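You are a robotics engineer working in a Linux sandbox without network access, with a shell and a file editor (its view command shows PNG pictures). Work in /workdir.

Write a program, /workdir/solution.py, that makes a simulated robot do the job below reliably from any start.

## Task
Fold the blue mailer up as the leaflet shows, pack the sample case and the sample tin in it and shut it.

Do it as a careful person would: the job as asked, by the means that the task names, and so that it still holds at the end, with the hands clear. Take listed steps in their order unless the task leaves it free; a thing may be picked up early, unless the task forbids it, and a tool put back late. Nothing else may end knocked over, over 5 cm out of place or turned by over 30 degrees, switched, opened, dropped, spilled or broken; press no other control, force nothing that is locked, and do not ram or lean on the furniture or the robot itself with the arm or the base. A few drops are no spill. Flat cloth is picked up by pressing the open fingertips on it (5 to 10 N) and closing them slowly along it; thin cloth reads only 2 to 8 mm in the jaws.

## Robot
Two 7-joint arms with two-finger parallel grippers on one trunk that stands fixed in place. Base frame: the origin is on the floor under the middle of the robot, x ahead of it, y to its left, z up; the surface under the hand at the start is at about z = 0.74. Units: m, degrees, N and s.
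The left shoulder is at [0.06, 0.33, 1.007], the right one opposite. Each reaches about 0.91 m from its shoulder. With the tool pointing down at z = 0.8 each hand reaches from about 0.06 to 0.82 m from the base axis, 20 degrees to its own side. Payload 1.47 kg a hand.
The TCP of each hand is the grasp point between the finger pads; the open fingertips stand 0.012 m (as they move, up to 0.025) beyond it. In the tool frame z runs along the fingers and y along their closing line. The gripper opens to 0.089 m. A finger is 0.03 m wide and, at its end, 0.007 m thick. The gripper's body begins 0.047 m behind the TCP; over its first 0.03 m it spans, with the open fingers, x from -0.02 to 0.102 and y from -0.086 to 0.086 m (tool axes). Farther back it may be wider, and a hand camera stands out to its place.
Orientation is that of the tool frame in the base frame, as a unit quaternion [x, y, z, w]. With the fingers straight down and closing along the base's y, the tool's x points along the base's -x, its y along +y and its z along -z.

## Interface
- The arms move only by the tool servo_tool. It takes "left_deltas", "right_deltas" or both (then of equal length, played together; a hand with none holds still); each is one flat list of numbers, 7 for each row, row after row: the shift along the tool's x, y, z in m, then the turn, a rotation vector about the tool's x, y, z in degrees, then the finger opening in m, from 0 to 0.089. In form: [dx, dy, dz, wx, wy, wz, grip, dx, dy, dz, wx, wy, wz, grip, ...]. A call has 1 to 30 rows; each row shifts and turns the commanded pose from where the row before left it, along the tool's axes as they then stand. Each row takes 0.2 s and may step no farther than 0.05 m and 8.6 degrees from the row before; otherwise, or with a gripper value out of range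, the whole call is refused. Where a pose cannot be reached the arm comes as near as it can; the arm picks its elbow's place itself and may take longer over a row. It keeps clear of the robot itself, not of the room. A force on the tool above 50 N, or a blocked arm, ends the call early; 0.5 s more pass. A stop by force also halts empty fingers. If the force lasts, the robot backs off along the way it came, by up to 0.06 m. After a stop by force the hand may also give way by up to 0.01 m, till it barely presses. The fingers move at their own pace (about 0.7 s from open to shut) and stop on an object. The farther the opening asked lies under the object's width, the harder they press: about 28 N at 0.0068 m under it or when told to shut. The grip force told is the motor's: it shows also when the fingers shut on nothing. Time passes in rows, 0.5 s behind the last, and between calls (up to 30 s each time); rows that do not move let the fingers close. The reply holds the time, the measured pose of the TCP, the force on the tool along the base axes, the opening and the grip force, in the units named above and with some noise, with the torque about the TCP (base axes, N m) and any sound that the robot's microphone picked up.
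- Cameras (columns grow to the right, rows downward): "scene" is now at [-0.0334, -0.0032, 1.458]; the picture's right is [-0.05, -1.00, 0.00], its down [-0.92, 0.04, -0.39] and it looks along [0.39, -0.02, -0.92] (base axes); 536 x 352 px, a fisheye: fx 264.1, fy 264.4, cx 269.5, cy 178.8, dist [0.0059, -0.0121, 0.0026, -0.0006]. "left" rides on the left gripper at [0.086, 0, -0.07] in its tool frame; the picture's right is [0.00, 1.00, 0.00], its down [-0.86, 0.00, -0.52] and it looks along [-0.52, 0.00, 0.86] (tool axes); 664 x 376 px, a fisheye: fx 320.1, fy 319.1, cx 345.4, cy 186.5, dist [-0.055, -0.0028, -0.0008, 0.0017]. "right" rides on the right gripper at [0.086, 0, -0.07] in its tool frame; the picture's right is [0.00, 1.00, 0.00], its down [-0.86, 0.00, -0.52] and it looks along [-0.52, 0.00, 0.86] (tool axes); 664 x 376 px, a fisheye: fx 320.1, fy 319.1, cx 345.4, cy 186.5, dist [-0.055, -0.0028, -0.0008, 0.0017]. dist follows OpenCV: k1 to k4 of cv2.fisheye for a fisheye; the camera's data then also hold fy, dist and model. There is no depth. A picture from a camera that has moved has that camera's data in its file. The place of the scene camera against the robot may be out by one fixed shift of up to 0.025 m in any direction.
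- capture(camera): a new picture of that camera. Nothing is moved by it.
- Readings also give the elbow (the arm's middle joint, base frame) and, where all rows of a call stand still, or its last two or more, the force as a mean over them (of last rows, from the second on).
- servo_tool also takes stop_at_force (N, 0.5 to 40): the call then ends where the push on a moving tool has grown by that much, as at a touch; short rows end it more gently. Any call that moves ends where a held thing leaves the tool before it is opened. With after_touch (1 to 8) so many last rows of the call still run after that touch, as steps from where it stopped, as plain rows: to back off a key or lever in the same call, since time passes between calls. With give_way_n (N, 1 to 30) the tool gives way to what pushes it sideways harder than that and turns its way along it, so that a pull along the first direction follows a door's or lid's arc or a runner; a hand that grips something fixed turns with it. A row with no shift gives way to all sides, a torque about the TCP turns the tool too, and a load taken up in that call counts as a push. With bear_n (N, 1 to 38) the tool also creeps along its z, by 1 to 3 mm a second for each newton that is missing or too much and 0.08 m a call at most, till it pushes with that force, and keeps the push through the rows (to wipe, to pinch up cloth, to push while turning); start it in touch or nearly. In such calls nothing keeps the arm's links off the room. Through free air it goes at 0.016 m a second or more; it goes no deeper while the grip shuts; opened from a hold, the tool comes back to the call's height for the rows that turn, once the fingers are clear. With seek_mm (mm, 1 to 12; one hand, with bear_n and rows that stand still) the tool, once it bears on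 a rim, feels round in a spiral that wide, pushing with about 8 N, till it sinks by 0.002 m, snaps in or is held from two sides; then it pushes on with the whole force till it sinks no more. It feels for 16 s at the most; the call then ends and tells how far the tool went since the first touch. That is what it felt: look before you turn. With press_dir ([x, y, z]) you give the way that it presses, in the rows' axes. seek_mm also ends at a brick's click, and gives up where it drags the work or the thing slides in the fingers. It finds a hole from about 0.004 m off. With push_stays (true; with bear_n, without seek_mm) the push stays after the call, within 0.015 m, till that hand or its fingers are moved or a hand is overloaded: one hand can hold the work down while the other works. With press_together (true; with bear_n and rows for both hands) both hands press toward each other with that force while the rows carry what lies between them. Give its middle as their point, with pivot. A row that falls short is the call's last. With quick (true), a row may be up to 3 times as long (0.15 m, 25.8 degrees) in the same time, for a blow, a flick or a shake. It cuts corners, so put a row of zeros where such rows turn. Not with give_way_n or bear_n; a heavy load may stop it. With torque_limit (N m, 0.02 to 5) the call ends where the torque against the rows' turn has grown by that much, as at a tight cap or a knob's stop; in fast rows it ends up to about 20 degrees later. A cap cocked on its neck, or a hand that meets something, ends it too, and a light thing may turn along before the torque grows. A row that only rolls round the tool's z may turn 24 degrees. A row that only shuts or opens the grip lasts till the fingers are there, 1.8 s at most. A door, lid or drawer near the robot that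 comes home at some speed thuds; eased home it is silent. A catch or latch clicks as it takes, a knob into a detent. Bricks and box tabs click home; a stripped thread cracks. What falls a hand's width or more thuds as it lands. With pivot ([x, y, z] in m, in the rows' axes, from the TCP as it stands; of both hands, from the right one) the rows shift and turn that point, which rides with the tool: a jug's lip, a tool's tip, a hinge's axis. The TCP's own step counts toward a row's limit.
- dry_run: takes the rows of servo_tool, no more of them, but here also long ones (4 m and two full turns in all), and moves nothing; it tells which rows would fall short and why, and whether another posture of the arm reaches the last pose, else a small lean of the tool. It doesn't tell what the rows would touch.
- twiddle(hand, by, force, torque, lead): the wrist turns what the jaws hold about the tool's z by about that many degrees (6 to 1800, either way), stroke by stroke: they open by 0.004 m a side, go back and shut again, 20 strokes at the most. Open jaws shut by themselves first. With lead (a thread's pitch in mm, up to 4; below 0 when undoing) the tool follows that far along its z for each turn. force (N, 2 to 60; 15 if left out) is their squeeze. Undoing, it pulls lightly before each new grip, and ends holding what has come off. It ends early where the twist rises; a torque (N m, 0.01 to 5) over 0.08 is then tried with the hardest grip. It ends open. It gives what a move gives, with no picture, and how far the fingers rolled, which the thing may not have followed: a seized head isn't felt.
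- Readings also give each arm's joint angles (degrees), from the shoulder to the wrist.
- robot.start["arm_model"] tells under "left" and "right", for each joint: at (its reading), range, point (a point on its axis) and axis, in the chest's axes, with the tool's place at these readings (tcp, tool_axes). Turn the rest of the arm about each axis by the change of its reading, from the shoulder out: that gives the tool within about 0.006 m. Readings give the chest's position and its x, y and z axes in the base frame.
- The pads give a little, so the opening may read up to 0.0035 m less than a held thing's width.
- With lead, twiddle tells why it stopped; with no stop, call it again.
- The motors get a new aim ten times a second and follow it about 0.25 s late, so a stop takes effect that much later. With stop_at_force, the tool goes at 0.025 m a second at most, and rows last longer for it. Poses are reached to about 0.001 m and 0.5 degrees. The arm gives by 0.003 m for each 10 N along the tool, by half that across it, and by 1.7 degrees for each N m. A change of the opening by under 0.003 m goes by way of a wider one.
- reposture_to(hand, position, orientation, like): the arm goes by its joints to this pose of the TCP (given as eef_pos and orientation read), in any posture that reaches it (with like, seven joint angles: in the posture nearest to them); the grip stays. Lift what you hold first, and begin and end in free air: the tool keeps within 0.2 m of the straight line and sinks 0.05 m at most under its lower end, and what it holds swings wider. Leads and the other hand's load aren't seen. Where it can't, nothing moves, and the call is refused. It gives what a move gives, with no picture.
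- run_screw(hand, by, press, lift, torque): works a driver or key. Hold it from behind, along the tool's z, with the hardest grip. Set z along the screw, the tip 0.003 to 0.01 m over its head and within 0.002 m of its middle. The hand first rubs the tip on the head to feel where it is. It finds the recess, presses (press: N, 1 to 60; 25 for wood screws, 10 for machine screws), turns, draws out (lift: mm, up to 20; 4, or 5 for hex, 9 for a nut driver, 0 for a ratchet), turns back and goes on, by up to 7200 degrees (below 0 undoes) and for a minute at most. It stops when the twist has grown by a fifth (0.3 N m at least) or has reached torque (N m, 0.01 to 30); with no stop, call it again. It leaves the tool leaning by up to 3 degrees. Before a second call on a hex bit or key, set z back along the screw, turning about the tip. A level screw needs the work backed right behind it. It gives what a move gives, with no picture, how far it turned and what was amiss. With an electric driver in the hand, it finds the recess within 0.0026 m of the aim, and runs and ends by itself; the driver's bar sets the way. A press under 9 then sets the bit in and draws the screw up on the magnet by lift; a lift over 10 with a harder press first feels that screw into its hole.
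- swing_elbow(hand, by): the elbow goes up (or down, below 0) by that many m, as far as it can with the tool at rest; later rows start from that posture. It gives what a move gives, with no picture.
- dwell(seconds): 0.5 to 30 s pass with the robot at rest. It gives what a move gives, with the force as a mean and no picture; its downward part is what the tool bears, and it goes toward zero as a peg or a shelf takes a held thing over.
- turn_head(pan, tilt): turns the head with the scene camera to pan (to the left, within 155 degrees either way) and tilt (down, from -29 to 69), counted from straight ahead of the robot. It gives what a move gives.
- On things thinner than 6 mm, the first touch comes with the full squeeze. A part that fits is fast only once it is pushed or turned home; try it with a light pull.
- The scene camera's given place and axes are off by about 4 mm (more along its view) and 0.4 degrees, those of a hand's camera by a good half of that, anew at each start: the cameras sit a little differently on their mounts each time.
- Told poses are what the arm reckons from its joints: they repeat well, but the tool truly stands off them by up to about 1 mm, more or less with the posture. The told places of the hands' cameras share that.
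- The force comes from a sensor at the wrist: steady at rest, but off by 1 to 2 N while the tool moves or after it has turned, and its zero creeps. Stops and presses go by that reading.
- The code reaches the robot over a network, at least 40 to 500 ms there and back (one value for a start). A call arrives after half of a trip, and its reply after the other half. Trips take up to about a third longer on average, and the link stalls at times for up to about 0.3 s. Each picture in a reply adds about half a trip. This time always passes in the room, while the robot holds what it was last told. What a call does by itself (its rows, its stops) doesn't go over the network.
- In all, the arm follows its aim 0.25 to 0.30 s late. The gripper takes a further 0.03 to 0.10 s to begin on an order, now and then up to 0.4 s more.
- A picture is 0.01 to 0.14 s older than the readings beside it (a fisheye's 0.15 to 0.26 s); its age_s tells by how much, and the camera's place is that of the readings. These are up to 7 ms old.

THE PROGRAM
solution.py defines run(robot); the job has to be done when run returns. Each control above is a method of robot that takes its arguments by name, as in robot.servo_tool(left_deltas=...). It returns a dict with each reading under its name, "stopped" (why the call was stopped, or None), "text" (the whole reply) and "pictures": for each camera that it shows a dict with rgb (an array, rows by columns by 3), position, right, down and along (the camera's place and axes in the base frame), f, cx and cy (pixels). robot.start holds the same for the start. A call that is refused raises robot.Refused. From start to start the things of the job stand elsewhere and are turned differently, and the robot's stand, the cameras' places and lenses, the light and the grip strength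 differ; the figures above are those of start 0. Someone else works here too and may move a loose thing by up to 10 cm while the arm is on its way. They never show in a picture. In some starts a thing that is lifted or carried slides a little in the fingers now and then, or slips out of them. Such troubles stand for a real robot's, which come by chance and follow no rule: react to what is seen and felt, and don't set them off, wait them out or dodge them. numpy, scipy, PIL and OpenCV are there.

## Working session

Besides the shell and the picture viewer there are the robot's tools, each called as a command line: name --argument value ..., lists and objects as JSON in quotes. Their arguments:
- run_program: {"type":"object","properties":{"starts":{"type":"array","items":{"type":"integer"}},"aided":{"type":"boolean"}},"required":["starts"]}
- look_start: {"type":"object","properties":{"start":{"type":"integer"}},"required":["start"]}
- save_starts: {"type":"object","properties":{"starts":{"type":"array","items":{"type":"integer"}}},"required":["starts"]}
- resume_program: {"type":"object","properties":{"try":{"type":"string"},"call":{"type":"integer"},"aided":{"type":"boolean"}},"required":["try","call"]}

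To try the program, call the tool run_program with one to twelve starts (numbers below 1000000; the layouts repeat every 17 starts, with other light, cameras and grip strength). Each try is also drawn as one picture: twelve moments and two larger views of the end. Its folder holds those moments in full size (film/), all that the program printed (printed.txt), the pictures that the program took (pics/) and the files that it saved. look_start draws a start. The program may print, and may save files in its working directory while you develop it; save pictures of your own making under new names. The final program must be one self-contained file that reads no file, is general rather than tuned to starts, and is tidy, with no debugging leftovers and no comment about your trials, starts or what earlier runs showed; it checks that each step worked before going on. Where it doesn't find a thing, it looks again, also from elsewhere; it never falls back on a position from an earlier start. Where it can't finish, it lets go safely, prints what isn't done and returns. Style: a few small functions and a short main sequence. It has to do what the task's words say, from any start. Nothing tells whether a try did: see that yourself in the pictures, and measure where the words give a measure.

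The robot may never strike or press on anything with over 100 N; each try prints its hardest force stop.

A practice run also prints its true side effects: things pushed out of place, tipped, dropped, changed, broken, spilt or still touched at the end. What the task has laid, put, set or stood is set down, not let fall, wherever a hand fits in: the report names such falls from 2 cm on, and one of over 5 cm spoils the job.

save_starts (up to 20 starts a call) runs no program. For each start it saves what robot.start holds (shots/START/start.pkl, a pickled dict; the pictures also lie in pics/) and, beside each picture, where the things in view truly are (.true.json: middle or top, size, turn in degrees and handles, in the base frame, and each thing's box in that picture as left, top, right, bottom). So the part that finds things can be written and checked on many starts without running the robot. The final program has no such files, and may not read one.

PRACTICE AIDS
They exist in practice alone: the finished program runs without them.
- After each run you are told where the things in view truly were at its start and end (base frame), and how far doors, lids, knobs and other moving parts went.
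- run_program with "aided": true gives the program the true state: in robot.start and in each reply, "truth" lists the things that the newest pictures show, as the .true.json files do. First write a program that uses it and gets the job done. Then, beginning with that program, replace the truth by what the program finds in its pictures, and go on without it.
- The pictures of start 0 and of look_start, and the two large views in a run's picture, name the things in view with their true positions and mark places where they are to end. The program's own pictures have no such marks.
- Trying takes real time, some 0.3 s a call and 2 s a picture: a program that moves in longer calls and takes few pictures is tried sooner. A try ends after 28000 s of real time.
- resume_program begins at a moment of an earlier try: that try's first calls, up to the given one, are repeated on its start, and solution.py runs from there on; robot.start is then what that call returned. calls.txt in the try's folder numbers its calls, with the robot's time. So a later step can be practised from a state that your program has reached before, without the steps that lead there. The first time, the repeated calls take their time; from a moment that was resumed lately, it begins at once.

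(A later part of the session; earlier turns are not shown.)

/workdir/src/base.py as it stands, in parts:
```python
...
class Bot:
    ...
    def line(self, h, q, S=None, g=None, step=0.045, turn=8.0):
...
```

run_program --starts '[0]' --aided true

```text
start 0: the program ran to its end; ended at 22 s after 17 calls; force stops 0; side effects: none; picture: runs/002_start0/film.png
truly, at the start (base frame, m): blue mailer middle [0.565, -0.143, 0.741], turned -103.0 degrees; sample case middle [0.688, -0.37, 0.749], turned -36.0 degrees; blue mailer inside top [0.569, -0.144, 0.743], turned -103.0 degrees; sample tin middle [0.654, 0.193, 0.749], turned 126.0 degrees; blue mailer right inner wall middle [0.522, -0.332, 0.741], turned to 0.0 degrees (shut 90.0, open 0.0); blue mailer right wall top middle [0.53, -0.299, 0.741], turned to 0.0 degrees (shut 90.0, open 0.0); blue mailer right outer wall middle [0.537, -0.265, 0.741], turned to -0.0 degrees (shut 90.0, open 0.0); blue mailer right back ear middle [0.622, -0.273, 0.741], turned to 0.0 degrees (shut 90.0, open 0.0); blue mailer right lid wing middle [0.707, -0.283, 0.741], turned to 0.0 degrees (shut 90.0, open 0.0); blue mailer right front ear middle [0.458, -0.235, 0.741], turned to -0.0 degrees (shut 90.0, open 0.0); blue mailer back wall middle [0.649, -0.162, 0.741], turned to -0.0 degrees (shut 90.0, open 0.0); blue mailer lid middle [0.73, -0.181, 0.741], turned to -0.0 degrees (shut 90.0, open 0.0); blue mailer front wall middle [0.482, -0.124, 0.741], turned to 0.0 degrees (shut 90.0, open 0.0); blue mailer tuck flap middle [0.809, -0.198, 0.741], turned to -0.0 degrees (shut 90.0, open 0.0); blue mailer left back ear middle [0.672, -0.051, 0.741], turned to 0.0 degrees (shut 90.0,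 open 0.0); blue mailer left outer wall middle [0.593, -0.021, 0.741], turned to -0.0 degrees (shut 90.0, open 0.0)
truly, at the end (base frame, m): blue mailer middle [0.565, -0.143, 0.741], turned -103.0 degrees; sample case middle [0.688, -0.37, 0.749], turned -36.0 degrees; blue mailer inside top [0.569, -0.144, 0.743], turned -103.0 degrees; sample tin middle [0.654, 0.193, 0.749], turned 126.0 degrees; blue mailer left lid wing middle [0.754, -0.078, 0.741], turned to 0.0 degrees (shut 90.0, open 0.0); blue mailer left back ear middle [0.672, -0.051, 0.741], turned to 0.0 degrees (shut 90.0, open 0.0); blue mailer lid middle [0.73, -0.181, 0.741], turned to -0.0 degrees (shut 90.0, open 0.0); blue mailer left wall top middle [0.6, 0.013, 0.741], turned to 0.0 degrees (shut 90.0, open 0.0); blue mailer left inner wall middle [0.608, 0.046, 0.741], turned to 0.0 degrees (shut 90.0, open 0.0); blue mailer left outer wall middle [0.593, -0.021, 0.741], turned to -0.0 degrees (shut 90.0, open 0.0); blue mailer tuck flap middle [0.809, -0.198, 0.741], turned to -0.0 degrees (shut 90.0, open 0.0); blue mailer back wall middle [0.649, -0.162, 0.741], turned to -0.0 degrees (shut 90.0, open 0.0); leaflet middle [1.018, -0.039, 0.873], turned -96.0 degrees; blue mailer left front ear middle [0.508, -0.014, 0.741], turned to -0.0 degrees (shut 90.0, open 0.0); blue mailer right lid wing middle [0.707, -0.283, 0.741], turned to 0.0 degrees (shut 90.0, open 0.0); blue mailer right back ear middle [0.622, -0.273, 0.741], turned to 0.0 degrees (shut 90.0, open 0.0)
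truly, parts that move: blue mailer right inner wall turns from 90 (shut) to 0 (open) degrees: 0 at the start, 0 to 0 on the way, 0 at the end; blue mailer right wall top turns from 90 (shut) to 0 (open) degrees: 0 at the start, 0 to 0 on the way, 0 at the end; blue mailer right outer wall turns from 90 (shut) to 0 (open) degrees: -0 at the start, -0 to -0 on the way, -0 at the end; blue mailer right back ear turns from 90 (shut) to 0 (open) degrees: 0 at the start, 0 to 0 on the way, 0 at the end; blue mailer right lid wing turns from 90 (shut) to 0 (open) degrees: 0 at the start, 0 to 0 on the way, 0 at the end; blue mailer right front ear turns from 90 (shut) to 0 (open) degrees: -0 at the start, -0 to -0 on the way, -0 at the end; blue mailer back wall turns from 90 (shut) to 0 (open) degrees: -0 at the start, -0 to -0 on the way, -0 at the end; blue mailer lid turns from 90 (shut) to 0 (open) degrees: -0 at the start, -0 to -0 on the way, -0 at the end
'foot_top_z': [0.74, 0.758]}, {'name': 'blue mailer left lid wing', 'centre': [0.754, -0.078, 0.741], 'handles': [[0.769, -0.058, 0.741]], 'moves': 'turns', 'axis': [0.98, -0.22, 0.0], 'pivot': [0.747, -0.1, 0.741], 'now': 0.0, 'shut_open': [90.0, 0.0]}, {'name': 'blue mailer left back ear', 'centre': [0.672, -0.051, 0.741], 'handles': [[0.673, -0.032, 0.741]], 'moves': 'turns', 'axis': [0.98, -0.22, 0.0], 'pivot': [0.669, -0.074, 0.741], 'now': 0.0, 'shut_open': [90.0, 0.0]}, {'name': 'blue mailer lid', 'centre': [0.73, -0.181, 0.741], 'moves': 'turns', 'axis': [-0.22, -0.98, 0.0], 'pivot': [0.679, -0.169, 0.741], 'now': -0.0, 'shut_open': [90.0, 0.0]}, {'name': 'blue mailer left wall top', 'centre': [0.6, 0.013, 0.741], 'moves': 'turns', 'axis': [0.98, -0.22, 0.0], 'pivot': [0.6, 0.009, 0.741], 'now': 0.0, 'shut_open':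 [90.0, 0.0]}, {'name': 'blue mailer left inner wall', 'centre': [0.608, 0.046, 0.741], 'handles': [[0.613, 0.069, 0.741]], 'moves': 'turns', 'axis': [0.98, -0.22, 0.0], 'pivot': [0.601, 0.016, 0.741], 'now': 0.0, 'shut_open': [90.0, 0.0]}, {'name': 'blue mailer left outer wall', 'centre': [0.593, -0.021, 0.741], 'moves': 'turns', 'axis': [0.98, -0.22, 0.0], 'pivot': [0.586, -0.052, 0.741], 'now': -0.0, 'shut_open': [90.0, 0.0]}, {'name': 'blue mailer tuck flap', 'centre': [0.809, -0.198, 0.741], 'handles': [[0.828, -0.203, 0.741]], 'moves': 'turns', 'axis': [-0.22, -0.98, 0.0], 'pivot': [0.781, -0.192, 0.741], 'now': -0.0, 'shut_open': [90.0, 0.0]}, {'name': 'blue mailer back wall', 'centre': [0.649, -0.162, 0.741], 'moves': 'turns', 'axis': [-0.22, -0.98, 0.0], 'pivot': [0.618, -0.155, 0.741], 'now': -0.0, 'shut_open': [90.0, 0.0]}, {'name': 'leaflet', 'centre': [1.018, -0.039, 0.873], 'size': [0.42, 0.193, 0.265], 'yaw': -96.0, 'tilt': 0, 'foot_top_z': [0.74, 1.005]}, {'name': 'blue mailer left front ear', 'centre': [0.508, -0.014, 0.741], 'handles': [[0.516, 0.003, 0.741]], 'moves': 'turns', 'axis': [0.98, -0.22, 0.0], 'pivot': [0.501, -0.036, 0.741], 'now': -0.0, 'shut_open': [90.0, 0.0]}, {'name': 'blue mailer right lid wing', 'centre': [0.707, -0.283, 0.741], 'handles': [[0.712, -0.308, 0.741]], 'moves': 'turns', 'axis': [-0.98, 0.22, 0.0], 'pivot': [0.711, -0.26, 0.741], 'now': 0.0, 'shut_open': [90.0, 0.0]}, {'name': 'blue mailer right back ear', 'centre': [0.622, -0.273, 0.741], 'handles': [[0.614, -0.289, 0.741]], 'moves': 'turns', 'axis': [-0.98, 0.22, 0.0], 'pivot': [0.629, -0.25, 0.741], 'now': 0.0, 'shut_open': [90.0, 0.0]}]
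```

```bash
cd /workdir; ls -R runs/002_start0 | head -70; cat runs/002_start0/calls.txt | cut -c1-200; head -c 4500 runs/002_start0/printed.txt
```

```text
runs/002_start0:
calls.txt
film
film.png
pics
printed.txt
solution.py

runs/002_start0/film:
00_0s.png
01_0s.png
02_6s.png
03_6s.png
04_6s.png
05_12s.png
06_12s.png
07_19s.png
08_19s.png
09_19s.png
10_22s.png
11_22s.png

runs/002_start0/pics:
000_left.json
000_left.png
000_right.json
000_right.png
000_scene.json
000_scene.png
003_right.json
003_right.png
006_right.json
006_right.png
008_right.json
008_right.png
011_right.json
011_right.png
013_right.json
013_right.png
015_right.json
015_right.png
018_right.json
018_right.png
020_right.json
020_right.png
1 1.4 s turn_head
2 3.1 s servo_tool
3 3.3 s capture
4 6.2 s servo_tool
5 6.3 s capture
6 8.0 s servo_tool
7 8.2 s capture
8 11.6 s servo_tool
9 11.8 s capture
10 13.5 s servo_tool
11 13.7 s capture
12 16.3 s servo_tool
13 16.4 s capture
14 19.2 s servo_tool
15 19.4 s capture
16 22.1 s servo_tool
17 22.2 s capture
['Refused', 'start']
clock: 1.4
left_eef_pos: [0.4991, 0.6015, 1.0159]
left_orientation: [0.0, 1.0, 0.0, -0.001]
left_force: [-0.2, 0.0, 0.2]
left_moment: [0.0, -0.04, 0.0]
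left_opening: 0.0887
left_grip_force: 0.0
left_joint angles: [-0.6, 8.9, -33.6, 99.7, 5.1, 73.0, 144.6]
left_elbow: [0.148, 0.3599, 1.2899]
right_eef_pos: [0.5717, -0.3362, 0.9785]
right_orientation: [0.001, 1.0, 0.0, 0.0]
right_force: [0.2, 0.1, 0.3]
right_moment: [-0.02, 0.03, 0.0]
right_opening: 0.0887
right_grip_force: 0.0
right_joint angles: [110.0, -42.7, -89.1, 103.0, -43.4, 81.0, -150.4]
right_elbow: [0.1771, -0.4982, 1.2232]
chest position: [-0.0001, -0.0, 1.007]
chest axes: [[1.0, 0.0, 0.0], [0.0, 1.0, 0.0], [0.0, 0.0, 1.0]]
head pan, tilt: [-8.0, 42.0]
dict_keys(['stopped', 'text', 'clock', 'left_eef_pos', 'left_orientation', 'left_force', 'left_moment', 'left_opening', 'left_grip_force', 'left_joint angles', 'left_elbow', 'right_eef_pos', 'right_orientation', 'right_force', 'right_moment', 'right_opening', 'right_grip_force', 'right_joint angles', 'right_elbow', 'chest position', 'chest axes', 'head pan, tilt', 'truth', 'pictures']) dict_keys([])
clock: 3.1
left_eef_pos: [0.4991, 0.6013, 1.016]
left_orientation: [0.0, 1.0, 0.001, -0.001]
left_force: [-0.2, -0.2, 0.2]
left_moment: [0.04, -0.03, 0.0]
left_opening: 0.0887
left_grip_force: 0.1
left_joint angles: [-0.6, 8.9, -33.6, 99.7, 5.1, 73.0, 144.6]
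left_elbow: [0.148, 0.3599, 1.2899]
right_eef_pos: [0.6158, -0.2082, 1.0236]
right_orientation: [0.0, 0.983, 0.002, -0.185]
right_force: [0.1, -0.1, -0.4]
right_moment: [0.02, 0.03, -0.01]
right_opening: 0.0887
right_grip_force: 0.1
right_joint angles: [175.2, -60.2, -110.3, 27.8, -48.3, 126.8, -152.9]
right_elbow: [0.3269, -0.3031, 1.137]
right hand out of reach, approached as far as the arm can: row 4 (row 4: joint 1 at its end (1 is at the shoulder); short by 0.024 m and 4.0 degrees)
right joints allow a turn about the tool's z of: [330.0, -20.0]
chest position: [-0.0001, -0.0, 1.007]
chest axes: [[1.0, 0.0001, 0.0], [-0.0001, 1.0, 0.0001], [0.0, -0.0001, 1.0]]
head pan, tilt: [-8.0, 42.0]
dict_keys([])
taken
clock: 8.0
left_eef_pos: [0.4989, 0.602, 1.016]
left_orientation: [0.0, 1.0, 0.001, -0.001]
left_force: [-0.2, -0.1, 0.1]
left_moment: [0.01, -0.04, 0.01]
left_opening: 0.0887
left_grip_force: 0.0
left_joint angles: [-0.6, 8.9, -33.6, 99.7, 5.1, 72.9, 144.6]
left_elbow: [0.148, 0.3599, 1.2899]
right_eef_pos: [0.6865, -0.3098, 0.8043]
right_orientation: [0.001, 0.983, 0.003, -0.184]
right_force: [-0.5, 0.1, 0.2]
right_moment: [0.0, -0.1, -0.01]
right_opening: 0.0887
right_grip_force: 0.1
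right_joint angles: [170.8, -82.3, -106.7, 22.2, -66.8, 111.6, -167.0]
right_elbow: [0.3571, -0.3269, 1.0311]
right hand out of reach, approached as far as the arm can: row 3 (row 3: the arm is stretched; short by 0.013 m and 0.0 degrees)
right joints allow a turn about the tool's z of: [340.0, -10.0]
chest position: [-0.0001, 0.0002, 1.007]
chest axes: [[1.0, 0.0002, 0.0], [-0.0002, 1.0, -0.0001], [0.0, 0.0001, 1.0]]
head pan, tilt: [-8.0, 42.0]
clock: 11.6
left_eef_pos: [0.4991, 0.6017, 1.0158]
left_orientation: [0.0, 1.0, 0.0, -0.001]
left_force: [-0.2, -0.3, 0.1]
left_moment: [0.05, -0.03, 0.0]
left_opening: 0.0887
left_grip_force: 0.0
left_joint angles: [-0.6, 8.9, -33.6, 99.7, 5.1, 73.0, 144.6]
left_elbow: [0.148, 0.3599, 1.2899]
right_eef_pos: [0.6921, -0.1225, 0.963]
right_orientation: [0.0, 0.925, 0.002, 0.38]
right_force: [0.7, 0.1, -0.7]
right_moment: [-0.01, 0.01, -0.01]
right_opening: 0.0887
right_grip_force: 0.0
right_joint angles: [137.0, -57.1, -94.0, 107.6, -103.9, 59.8, -102.7]
right_elbow: [0.277, -0.461, 1.163]
right joints allow a turn about the tool's z of: [300.0, -70.0]
chest position: [-0.0001, -0.0, 1.007]
chest axes: [[1.0, 0.0, 0.0], [0.0, 1.0, 0.0], [0.0, 0.0, 1.0]]
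head pan, tilt: [-8.0, 42.0]
clock: 13.5
left_eef_pos: [0.4992, 0.6015, 1.0158]
left_orientation: [0.0, 1.0, 0.0, -0.001]
left_force: [-0.2, -0.2, 0.2]
left_moment: [0.03, -0.02, 0.01]
left_opening: 0.0887
left_grip_force: 0.1
left_joint angles: [-0.6, 9.0, -33.6, 99.7, 5.1, 72.9, 144.6]
left_elbow: [0.1489, 0.36, 1.2899]
right_eef_pos: [0.7908, -0.2225, 0.9803]
right_orientation: [0.001, 0.925, 0.001, 0.38]
right_force: [0.5, -0.3, -0.7]
right_moment: [0.03, -0.01, 0.02]
right_opening: 0.0887
right_grip_force: 0.0
right_joint angles: [137.2, -63.5, -97.7, 89.4, -99.9, 53.8, -122.4]
right_elbow: [0.2899, -0.4719, 1.1308]
right joints allow a turn about the to
```

View /workdir/runs/002_start0/film.png

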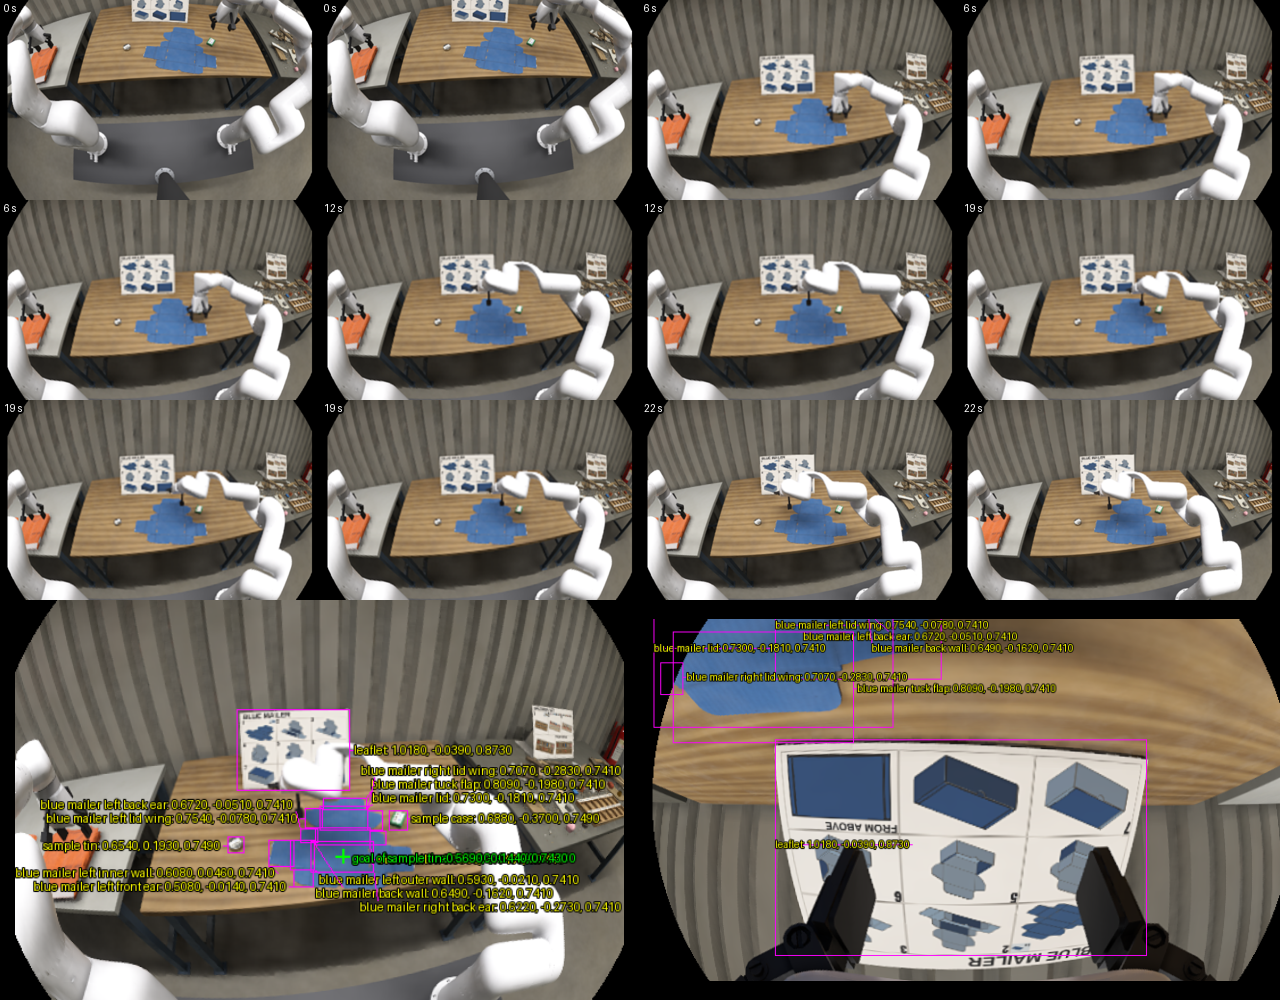

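```bash
cd /workdir && cat > mont.py <<'EOF'
import sys,glob
from PIL import Image, ImageDraw
# usage: mont.py out cols scale rot files...
out,cols,scale,rot=sys.argv[1],int(sys.argv[2]),float(sys.argv[3]),int(sys.argv[4])
fs=sys.argv[5:]
ims=[]
for f in fs:
    i=Image.open(f).convert('RGB')
    if rot and 'scene' not in f: i=i.rotate(rot)
    i=i.resize((int(i.width*scale),int(i.height*scale)),Image.LANCZOS)
    ImageDraw.Draw(i).text((3,3),f.split('/')[-1],fill=(255,255,0))
    ims.append(i)
W=max(i.width for i in ims);H=max(i.height for i in ims)
m=Image.new('RGB',(W*cols,H*((len(ims)+cols-1)//cols)))
for k,i in enumerate(ims): m.paste(i,((k%cols)*W,(k//cols)*H))
m.save(out)
EOF
R=runs/002_start0/pics; python3 mont.py v/a.png 2 1.4 180 $R/013_right.png $R/015_right.png $R/018_right.png $R/020_right.png;  python3 mont.py v/b.png 2 1.4 180 $R/003_right.png $R/006_right.png $R/008_right.png $R/011_right.png
```

```text
(no output)
```

View /workdir/v/a.png

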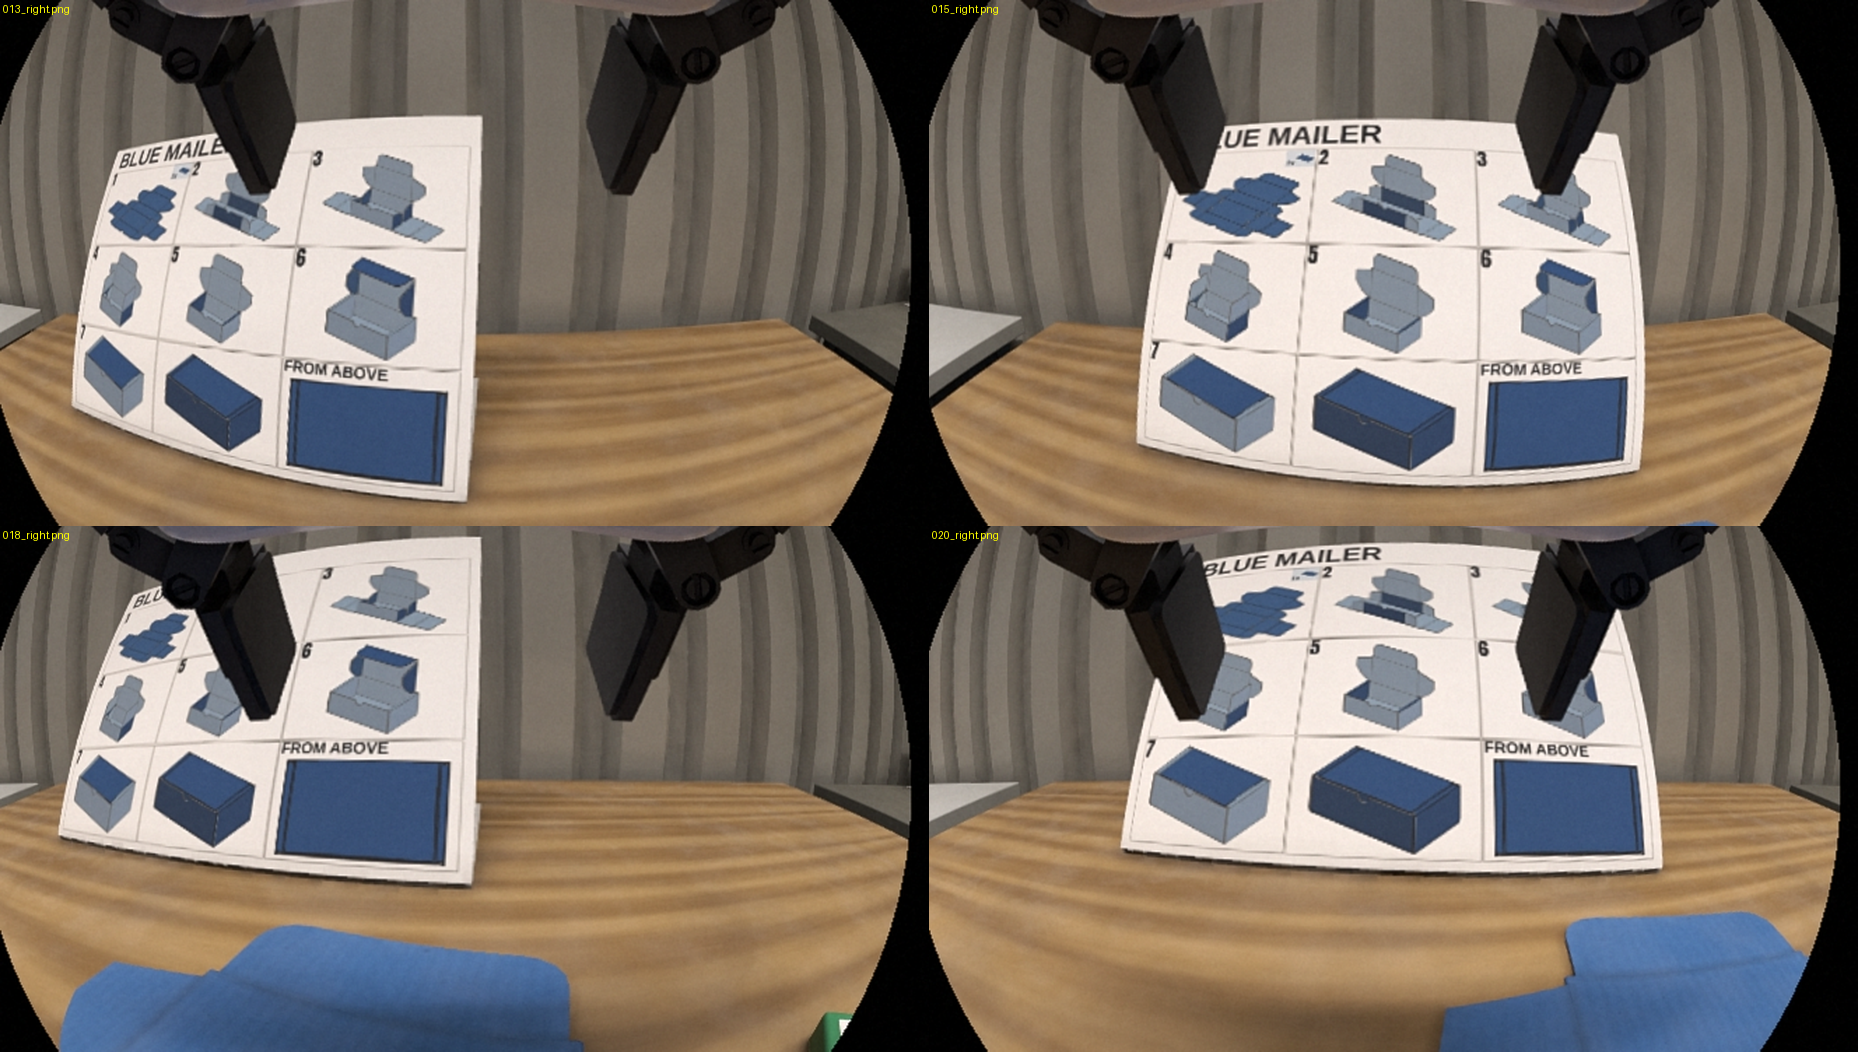

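View /workdir/v/b.png

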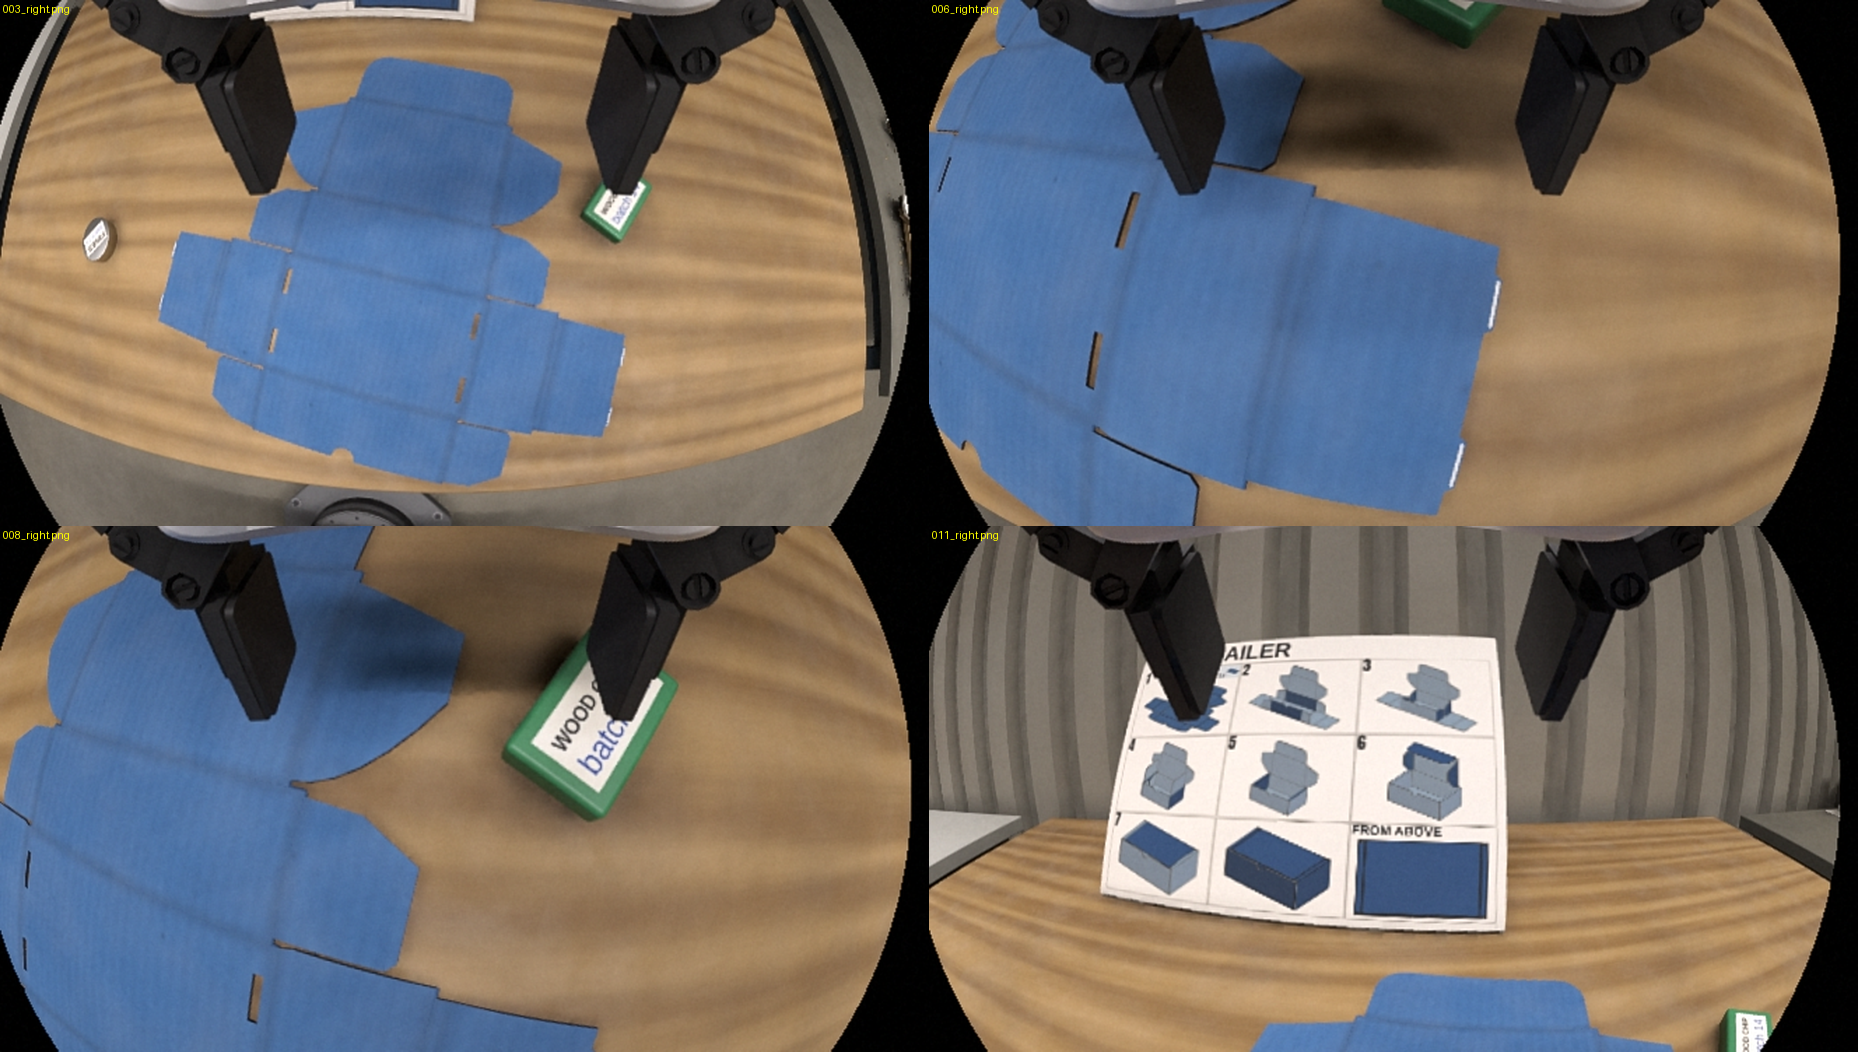

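```bash
cd /workdir && cat > tools.py <<'EOF'
import json,numpy as np,cv2
from PIL import Image
def load(f):
    c=json.load(open(f.replace('.png','.json')))
    c={k:(np.array(v) if isinstance(v,list) else v) for k,v in c.items()}
    c['rgb']=np.array(Image.open(f).convert('RGB'))
    return c
def project(c,P):
    d=np.asarray(P,float)-c['position']
    x,y,z=d@c['right'],d@c['down'],d@c['along']
    r=np.hypot(x,y)+1e-12; t=np.arctan2(r,z); k=c['dist']
    td=t*(1+k[0]*t**2+k[1]*t**4+k[2]*t**6+k[3]*t**8)
    return np.stack([c['cx']+c['f']*td*x/r,c['cy']+c['fy']*td*y/r],-1)
def ray(c,px):
    px=np.asarray(px,float)
    x=(px[...,0]-c['cx'])/c['f'];y=(px[...,1]-c['cy'])/c['fy']
    td=np.hypot(x,y)+1e-12;t=td.copy();k=c['dist']
    for _ in range(20): t=td/(1+k[0]*t**2+k[1]*t**4+k[2]*t**6+k[3]*t**8)
    s=np.sin(t)/td
    return (x*s)[...,None]*c['right']+(y*s)[...,None]*c['down']+np.cos(t)[...,None]*c['along']
def ortho(c,o,yaw,z,ur,vr,res):
    a=np.radians(yaw);eu=np.array([np.cos(a),np.sin(a),0]);ev=np.array([-np.sin(a),np.cos(a),0])
    u=np.arange(ur[0],ur[1],res);v=np.arange(vr[1],vr[0],-res)
    U,V=np.meshgrid(u,v)
    P=np.array([o[0],o[1],z])+U[...,None]*eu+V[...,None]*ev
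    m=project(c,P).astype(np.float32)
    return cv2.remap(c['rgb'],m[...,0],m[...,1],cv2.INTER_CUBIC)
def grid(im,ur,vr,res,st=0.02):
    im=im.copy();ov=im.copy()
    for u in np.arange(np.ceil(ur[0]/st)*st,ur[1],st):
        x=int(round((u-ur[0])/res));cv2.line(ov,(x,0),(x,im.shape[0]),(255,255,255),1)
    for v in np.arange(np.ceil(vr[0]/st)*st,vr[1],st):
        y=int(round((vr[1]-v)/res));cv2.line(ov,(0,y),(im.shape[1],y),(255,255,255),1)
    im=cv2.addWeighted(im,.75,ov,.25,0)
    for u in np.arange(np.ceil(ur[0]/st)*st,ur[1],st):
        cv2.putText(im,'%d'%round(u*1000),(int((u-ur[0])/res)+1,12),0,.4,(255,255,0))
    for v in np.arange(np.ceil(vr[0]/st)*st,vr[1],st):
        cv2.putText(im,'%d'%round(v*1000),(1,int((vr[1]-v)/res)-1),0,.4,(255,255,0))
    return im
EOF
python3 - <<'EOF'
from tools import *
c=load('runs/002_start0/pics/003_right.png')
ur,vr,res=(-.25,.25),(-.14,.30),0.00033
im=grid(ortho(c,(0.565,-0.143),-103,0.7425,ur,vr,res),ur,vr,res)
Image.fromarray(im).save('v/a.png')
# average truths in the mailer frame
import glob,collections
acc=collections.defaultdict(list)
for i in range(17):
    T={}
    for f in glob.glob(f'shots/{i}/pics/*.true.json'):
        for t in json.load(open(f))['things']: T[t['name']]=t
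    m=T['blue mailer'];o=np.array(m['centre'])
    a=np.radians(m['yaw'])
    if 'blue mailer tuck flap' in T:
        d=np.array(T['blue mailer tuck flap']['handles'][0])+np.array(T['blue mailer tuck flap']['centre'])+np.array(T['blue mailer tuck flap']['pivot'])-3*o
        a=np.arctan2(d[1],d[0])-np.pi/2
    R=np.array([[np.cos(a),np.sin(a),0],[-np.sin(a),np.cos(a),0],[0,0,1]])
    for n,t in T.items():
        if 'moves' in t:
            acc[n,'centre'].append(R@(np.array(t['centre'])-o));acc[n,'pivot'].append(R@(np.array(t['pivot'])-o))
            if 'handles' in t: acc[n,'handle'].append(R@(np.array(t['handles'][0])-o))
for k in sorted(acc): print(k,len(acc[k]),np.round(np.mean(acc[k],0)*1000,1))
EOF
```

```text
('blue mailer back wall', 'centre') 12 [ 0.2 85.7  0. ]
('blue mailer back wall', 'pivot') 12 [ 0.2 54.2  0. ]
('blue mailer front wall', 'centre') 13 [  0.1 -85.1   0. ]
('blue mailer front wall', 'pivot') 13 [  0.1 -54.    0. ]
('blue mailer left back ear', 'centre') 8 [-113.7   83.9    0. ]
('blue mailer left back ear', 'handle') 8 [-131.8   80.1    0. ]
('blue mailer left back ear', 'pivot') 8 [-89.9  86.    0. ]
('blue mailer left front ear', 'centre') 9 [-113.6  -84.2    0. ]
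('blue mailer left front ear', 'handle') 9 [-131.7  -80.3    0. ]
('blue mailer left front ear', 'pivot') 9 [-89.7 -86.1   0. ]
('blue mailer left inner wall', 'centre') 7 [-1.94e+02  1.00e-01  0.00e+00]
('blue mailer left inner wall', 'handle') 7 [-2.173e+02 -1.000e-01  0.000e+00]
('blue mailer left inner wall', 'pivot') 7 [-163.1    0.     0. ]
('blue mailer left lid wing', 'centre') 5 [-105.6  169.     0. ]
('blue mailer left lid wing', 'handle') 5 [-128.5  179.5    0. ]
('blue mailer left lid wing', 'pivot') 5 [-82.3 167.3   0. ]
('blue mailer left outer wall', 'centre') 10 [-124.7    0.     0. ]
('blue mailer left outer wall', 'pivot') 10 [-93.2   0.1   0. ]
('blue mailer left wall top', 'centre') 7 [-1.6e+02 -1.0e-01  0.0e+00]
('blue mailer left wall top', 'pivot') 7 [-1.561e+02  1.000e-01  0.000e+00]
('blue mailer lid', 'centre') 7 [  0.  169.5   0. ]
('blue mailer lid', 'pivot') 7 [1.000e-01 1.171e+02 0.000e+00]
('blue mailer right back ear', 'centre') 12 [113.9  84.2   0. ]
('blue mailer right back ear', 'handle') 12 [132.   80.1   0. ]
('blue mailer right back ear', 'pivot') 12 [90.1 86.4  0. ]
('blue mailer right front ear', 'centre') 12 [113.8 -84.    0. ]
('blue mailer right front ear', 'handle') 12 [132.  -80.1   0. ]
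('blue mailer right front ear', 'pivot') 12 [ 90.  -86.1   0. ]
('blue mailer right inner wall', 'centre') 13 [1.943e+02 1.000e-01 0.000e+00]
('blue mailer right inner wall', 'handle') 13 [217.5  -0.    0. ]
('blue mailer right inner wall', 'pivot') 13 [163.3   0.2   0. ]
('blue mailer right lid wing', 'centre') 9 [105.5 169.6   0. ]
('blue mailer right lid wing', 'handle') 9 [128.2 180.1   0. ]
('blue mailer right lid wing', 'pivot') 9 [ 82.2 168.    0. ]
('blue mailer right outer wall', 'centre') 13 [1.251e+02 1.000e-01 0.000e+00]
('blue mailer right outer wall', 'pivot') 13 [93.2  0.   0. ]
('blue mailer right wall top', 'centre') 14 [1.6e+02 1.0e-01 0.0e+00]
('blue mailer right wall top', 'pivot') 14 [156.5  -0.    0. ]
('blue mailer tuck flap', 'centre') 6 [  0.  249.9   0. ]
('blue mailer tuck flap', 'handle') 6 [ -0. 270.   0.]
('blue mailer tuck flap', 'pivot') 6 [ -0.  221.7   0. ]
```

View /workdir/v/a.png

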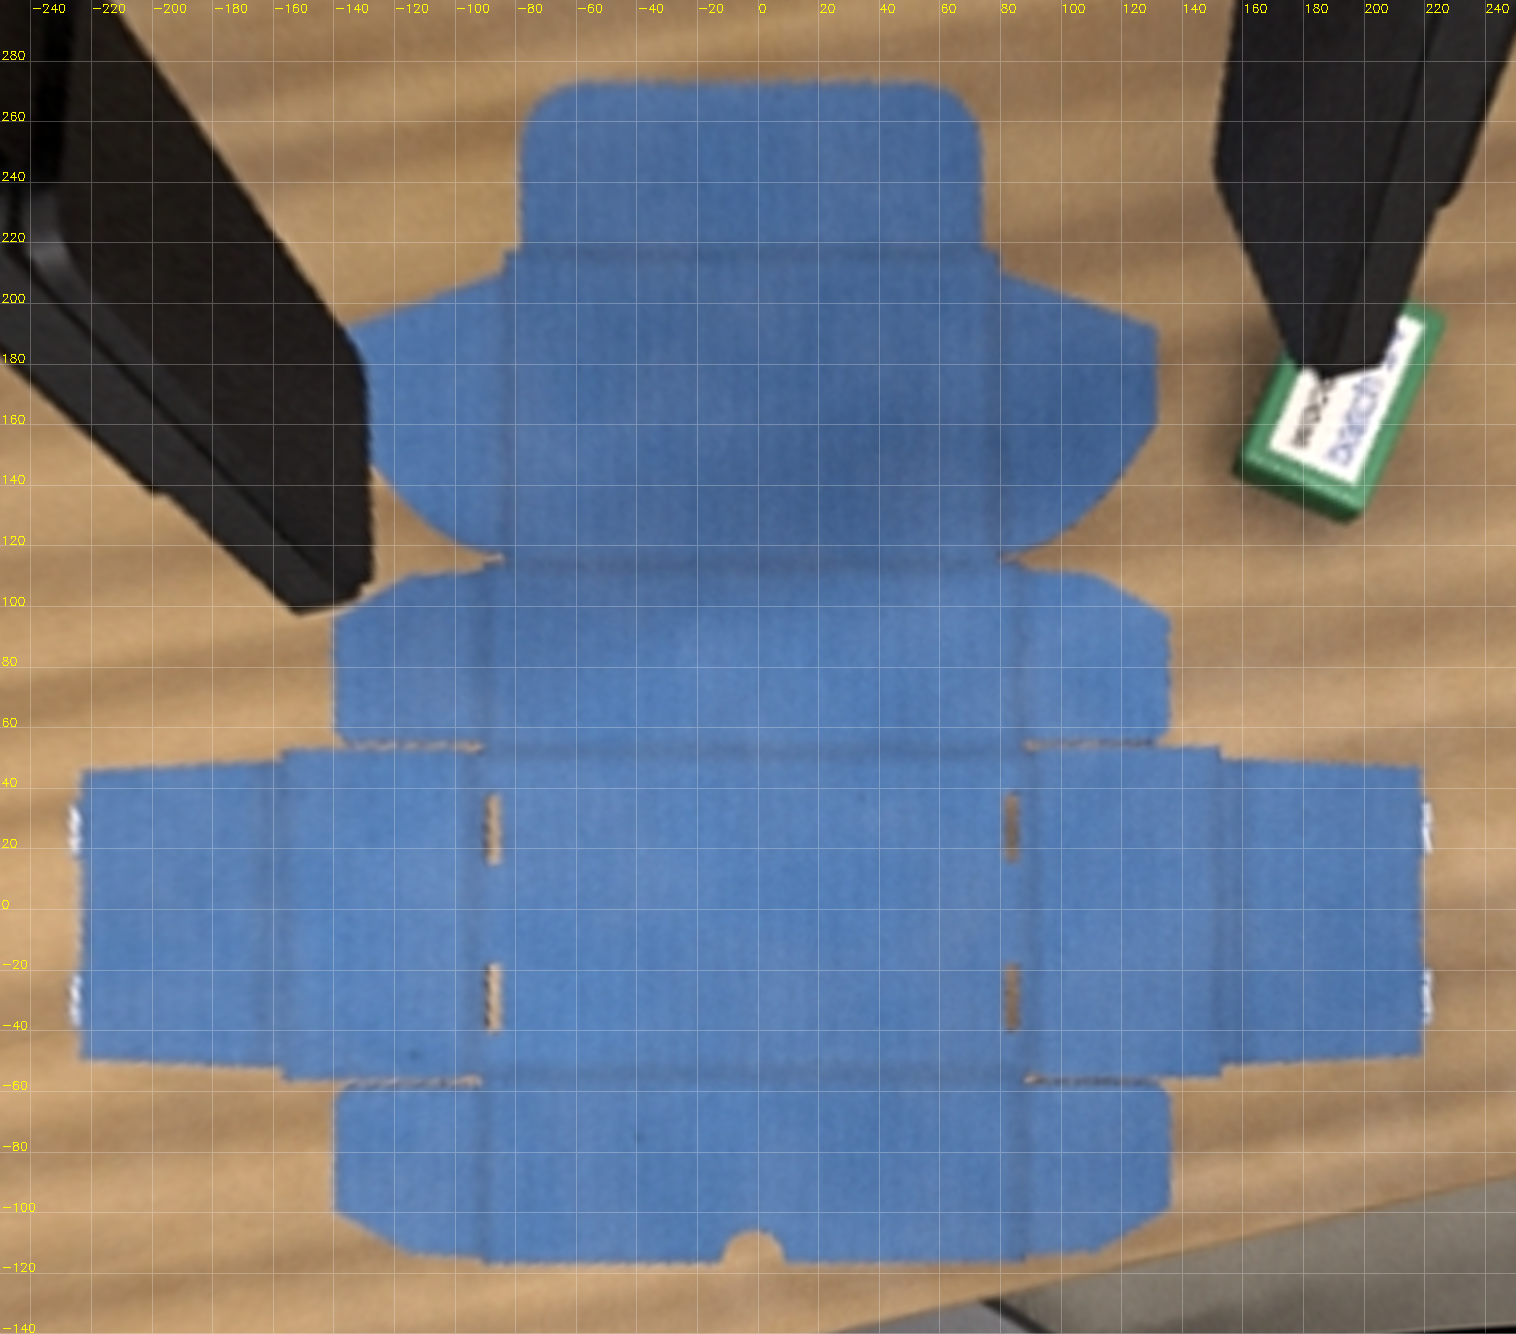

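```bash
cd /workdir && pip list 2>/dev/null | head -40; cat > kin.py <<'EOF'
import pickle,numpy as np
from scipy.spatial.transform import Rotation as Rot
from scipy.optimize import least_squares
S=pickle.load(open('/workdir/shots/0/start.pkl','rb'))
AM=S['arm_model'];CH=np.array(S['chest position'])
def rod(a,t):
    K=np.array([[0,-a[2],a[1]],[a[2],0,-a[0]],[-a[1],a[0],0]]);return np.eye(3)+np.sin(t)*K+(1-np.cos(t))*K@K
def fk(h,q,full=False):
    m=AM[h];R=np.eye(3);t=np.zeros(3);pts=[];axs=[]
    for i in range(7):
        p=np.array(m['point'][i]);a=np.array(m['axis'][i]);a/=np.linalg.norm(a)
        pts.append(R@p+t+CH);axs.append(R@a)
        Q=rod(a,np.radians(q[i]-m['at'][i]))
        t=t+R@(p-Q@p);R=R@Q
    P=R@np.array(m['tcp'])+t+CH;T=R@np.array(m['tool_axes']).T
    return (P,T,np.array(pts),np.array(axs)) if full else (P,T)
def ik(h,P,T,q0,w=1e-4):
    lo,hi=np.array(AM[h]['range']).T
    def f(q):
        p,R=fk(h,q);return np.r_[p-P,0.3*Rot.from_matrix(T.T@R).as_rotvec(),w*np.radians(q-q0)]
    r=least_squares(f,np.clip(q0,lo+1,hi-1),bounds=(lo,hi))
    return r.x,np.linalg.norm(r.fun[:6])
if __name__=='__main__':
    np.set_printoptions(precision=3,suppress=True)
    for h in('left','right'):
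        for q in ([0]*7,[0,20,0,80,0,60,0],[30,20,0,80,0,60,0],[0,20,0,80,0,60,90],[0,20,0,80,30,60,0]):
            p,R,pts,ax=fk(h,q,True);print(h,q,p,R[:,0],R[:,2])
            if not any(q):print(pts,ax)
    print(fk('right',[137.0, -57.1, -94.0, 107.6, -103.9, 59.8, -102.7]))
    for i in range(17):
        s=pickle.load(open(f'/workdir/shots/{i}/start.pkl','rb'));print(s['left_joint angles'],s['right_joint angles'])
EOF
python3 kin.py
python3 - <<'EOF'
from tools import *
ims=[]
for i in range(17):
    c=load(f'shots/{i}/pics/000_scene.png')
    ur,vr,res=(-.7,.8),(.2,1.2),0.004
    im=grid(ortho(c,(0,0),-90,0.74,ur,vr,res),ur,vr,res,0.2)
    cv2.putText(im,str(i),(180,240),0,.7,(255,0,0),2)
    ims.append(im)
ims+= [ims[0]*0]*3
Image.fromarray(np.vstack([np.hstack(ims[k:k+4]) for k in range(0,20,4)])).save('v/a.png')
EOF
```

```text
left [0, 0, 0, 0, 0, 0, 0] [-0.041  0.33   1.889] [-1.  0. -0.] [-0.  0.  1.]
[[ 0.06   0.33   1.007]
 [ 0.06   0.33   1.007]
 [ 0.06   0.33   1.3  ]
 [ 0.112  0.33   1.3  ]
 [ 0.035  0.33   1.643]
 [ 0.035  0.33   1.643]
 [-0.041  0.33   1.739]] [[ 0.  0. -1.]
 [-0.  1.  0.]
 [-0.  0. -1.]
 [ 0.  1. -0.]
 [ 0. -0. -1.]
 [ 0.  1. -0.]
 [ 0. -0. -1.]]
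left [0, 20, 0, 80, 0, 60, 0] [0.716 0.33  1.075] [0.94  0.    0.342] [ 0.342 -0.    -0.94 ]
left [30, 20, 0, 80, 0, 60, 0] [0.628 0.002 1.075] [ 0.814 -0.47   0.342] [ 0.296 -0.171 -0.94 ]
left [0, 20, 0, 80, 0, 60, 90] [0.716 0.33  1.075] [-0.  1. -0.] [ 0.342 -0.    -0.94 ]
left [0, 20, 0, 80, 30, 60, 0] [0.72  0.242 1.099] [0.928 0.25  0.276] [ 0.362 -0.433 -0.825]
right [0, 0, 0, 0, 0, 0, 0] [-0.041 -0.33   1.889] [-1. -0.  0.] [0. 0. 1.]
[[ 0.06  -0.33   1.007]
 [ 0.06  -0.33   1.007]
 [ 0.06  -0.33   1.3  ]
 [ 0.112 -0.33   1.3  ]
 [ 0.035 -0.33   1.643]
 [ 0.035 -0.33   1.643]
 [-0.041 -0.33   1.74 ]] [[ 0.  0.  1.]
 [-0.  1.  0.]
 [ 0.  0.  1.]
 [-0.  1. -0.]
 [ 0.  0.  1.]
 [ 0.  1. -0.]
 [ 0.  0.  1.]]
right [0, 20, 0, 80, 0, 60, 0] [ 0.716 -0.33   1.075] [0.94  0.    0.342] [ 0.342 -0.    -0.94 ]
right [30, 20, 0, 80, 0, 60, 0] [ 0.628 -0.002  1.075] [0.814 0.47  0.342] [ 0.296  0.171 -0.94 ]
right [0, 20, 0, 80, 0, 60, 90] [ 0.716 -0.33   1.075] [-0. -1.  0.] [ 0.342 -0.    -0.94 ]
right [0, 20, 0, 80, 30, 60, 0] [ 0.72  -0.242  1.098] [ 0.928 -0.25   0.276] [ 0.362  0.433 -0.825]
(array([ 0.692, -0.123,  0.963]), array([[-0.71 ,  0.   ,  0.705],
       [ 0.002,  1.   ,  0.002],
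       [-0.705,  0.003, -0.71 ]]))
[-0.6, 8.9, -33.6, 99.7, 5.1, 73.0, 144.6] [110.0, -42.7, -89.1, 103.0, -43.4, 81.0, -150.4]
[27.3, -5.7, 2.2, 115.3, 0.4, 70.3, -150.6] [72.2, -30.7, -58.6, 124.2, -26.9, 74.7, -154.8]
[40.1, -7.6, -12.1, 123.0, -1.8, 64.4, -151.1] [81.2, -9.7, -65.7, 118.6, -9.6, 65.7, -160.2]
[-55.5, -15.4, 7.5, 116.4, 2.0, 78.9, 131.4] [-36.7, 7.9, -2.6, 102.8, 0.4, 69.1, 140.5]
[43.2, -8.7, -14.8, 119.4, -2.3, 69.2, -150.7] [82.8, -28.5, -48.9, 119.4, -21.4, 80.9, -138.7]
[-49.5, -15.4, 9.0, 114.5, 2.4, 80.7, 138.9] [-29.6, -15.9, -15.1, 117.1, -4.2, 78.3, 136.7]
[39.2, -13.4, -13.9, 125.2, -3.5, 68.0, -153.1] [79.1, -33.6, -47.9, 126.5, -24.8, 78.6, -138.4]
[-16.2, 7.9, -20.0, 99.6, 2.9, 73.0, 143.2] [-40.8, -15.5, -9.1, 118.7, -2.4, 76.6, 131.0]
[-5.9, 8.4, -29.7, 99.3, 4.4, 73.5, 143.5] [73.1, -46.3, -40.1, 124.5, -27.8, 93.7, -138.9]
[42.8, -16.1, -5.6, 114.7, -1.5, 81.3, -142.3] [106.6, -28.1, -87.3, 112.1, -29.7, 71.8, -150.4]
[-0.9, 8.8, -31.9, 100.8, 5.0, 71.7, 145.8] [76.0, -38.6, -43.7, 124.1, -25.6, 86.1, -138.9]
[40.8, -8.7, -12.1, 114.8, -1.8, 73.8, -150.6] [76.7, -37.5, -44.1, 123.5, -25.2, 85.8, -138.9]
[7.3, 5.4, 23.7, 92.9, -2.2, 82.2, -148.8] [-58.4, -35.4, 47.9, 130.2, 26.2, 76.7, 157.1]
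[38.9, -17.9, -15.2, 123.2, -4.8, 74.1, -154.2] [-40.8, -14.3, -3.2, 127.1, -0.8, 67.1, 136.5]
[39.7, -14.0, -13.9, 120.9, -3.6, 72.8, -152.9] [110.8, -35.5, -90.1, 107.1, -36.8, 76.1, -149.1]
[-46.9, -15.6, 10.5, 116.8, 2.9, 78.5, 142.7] [77.7, -35.4, -43.8, 119.8, -23.7, 87.5, -139.4]
[23.4, 6.0, 14.8, 103.5, -1.6, 70.7, -141.3] [-59.9, -12.0, 42.9, 109.0, 8.2, 79.9, 160.9]
```

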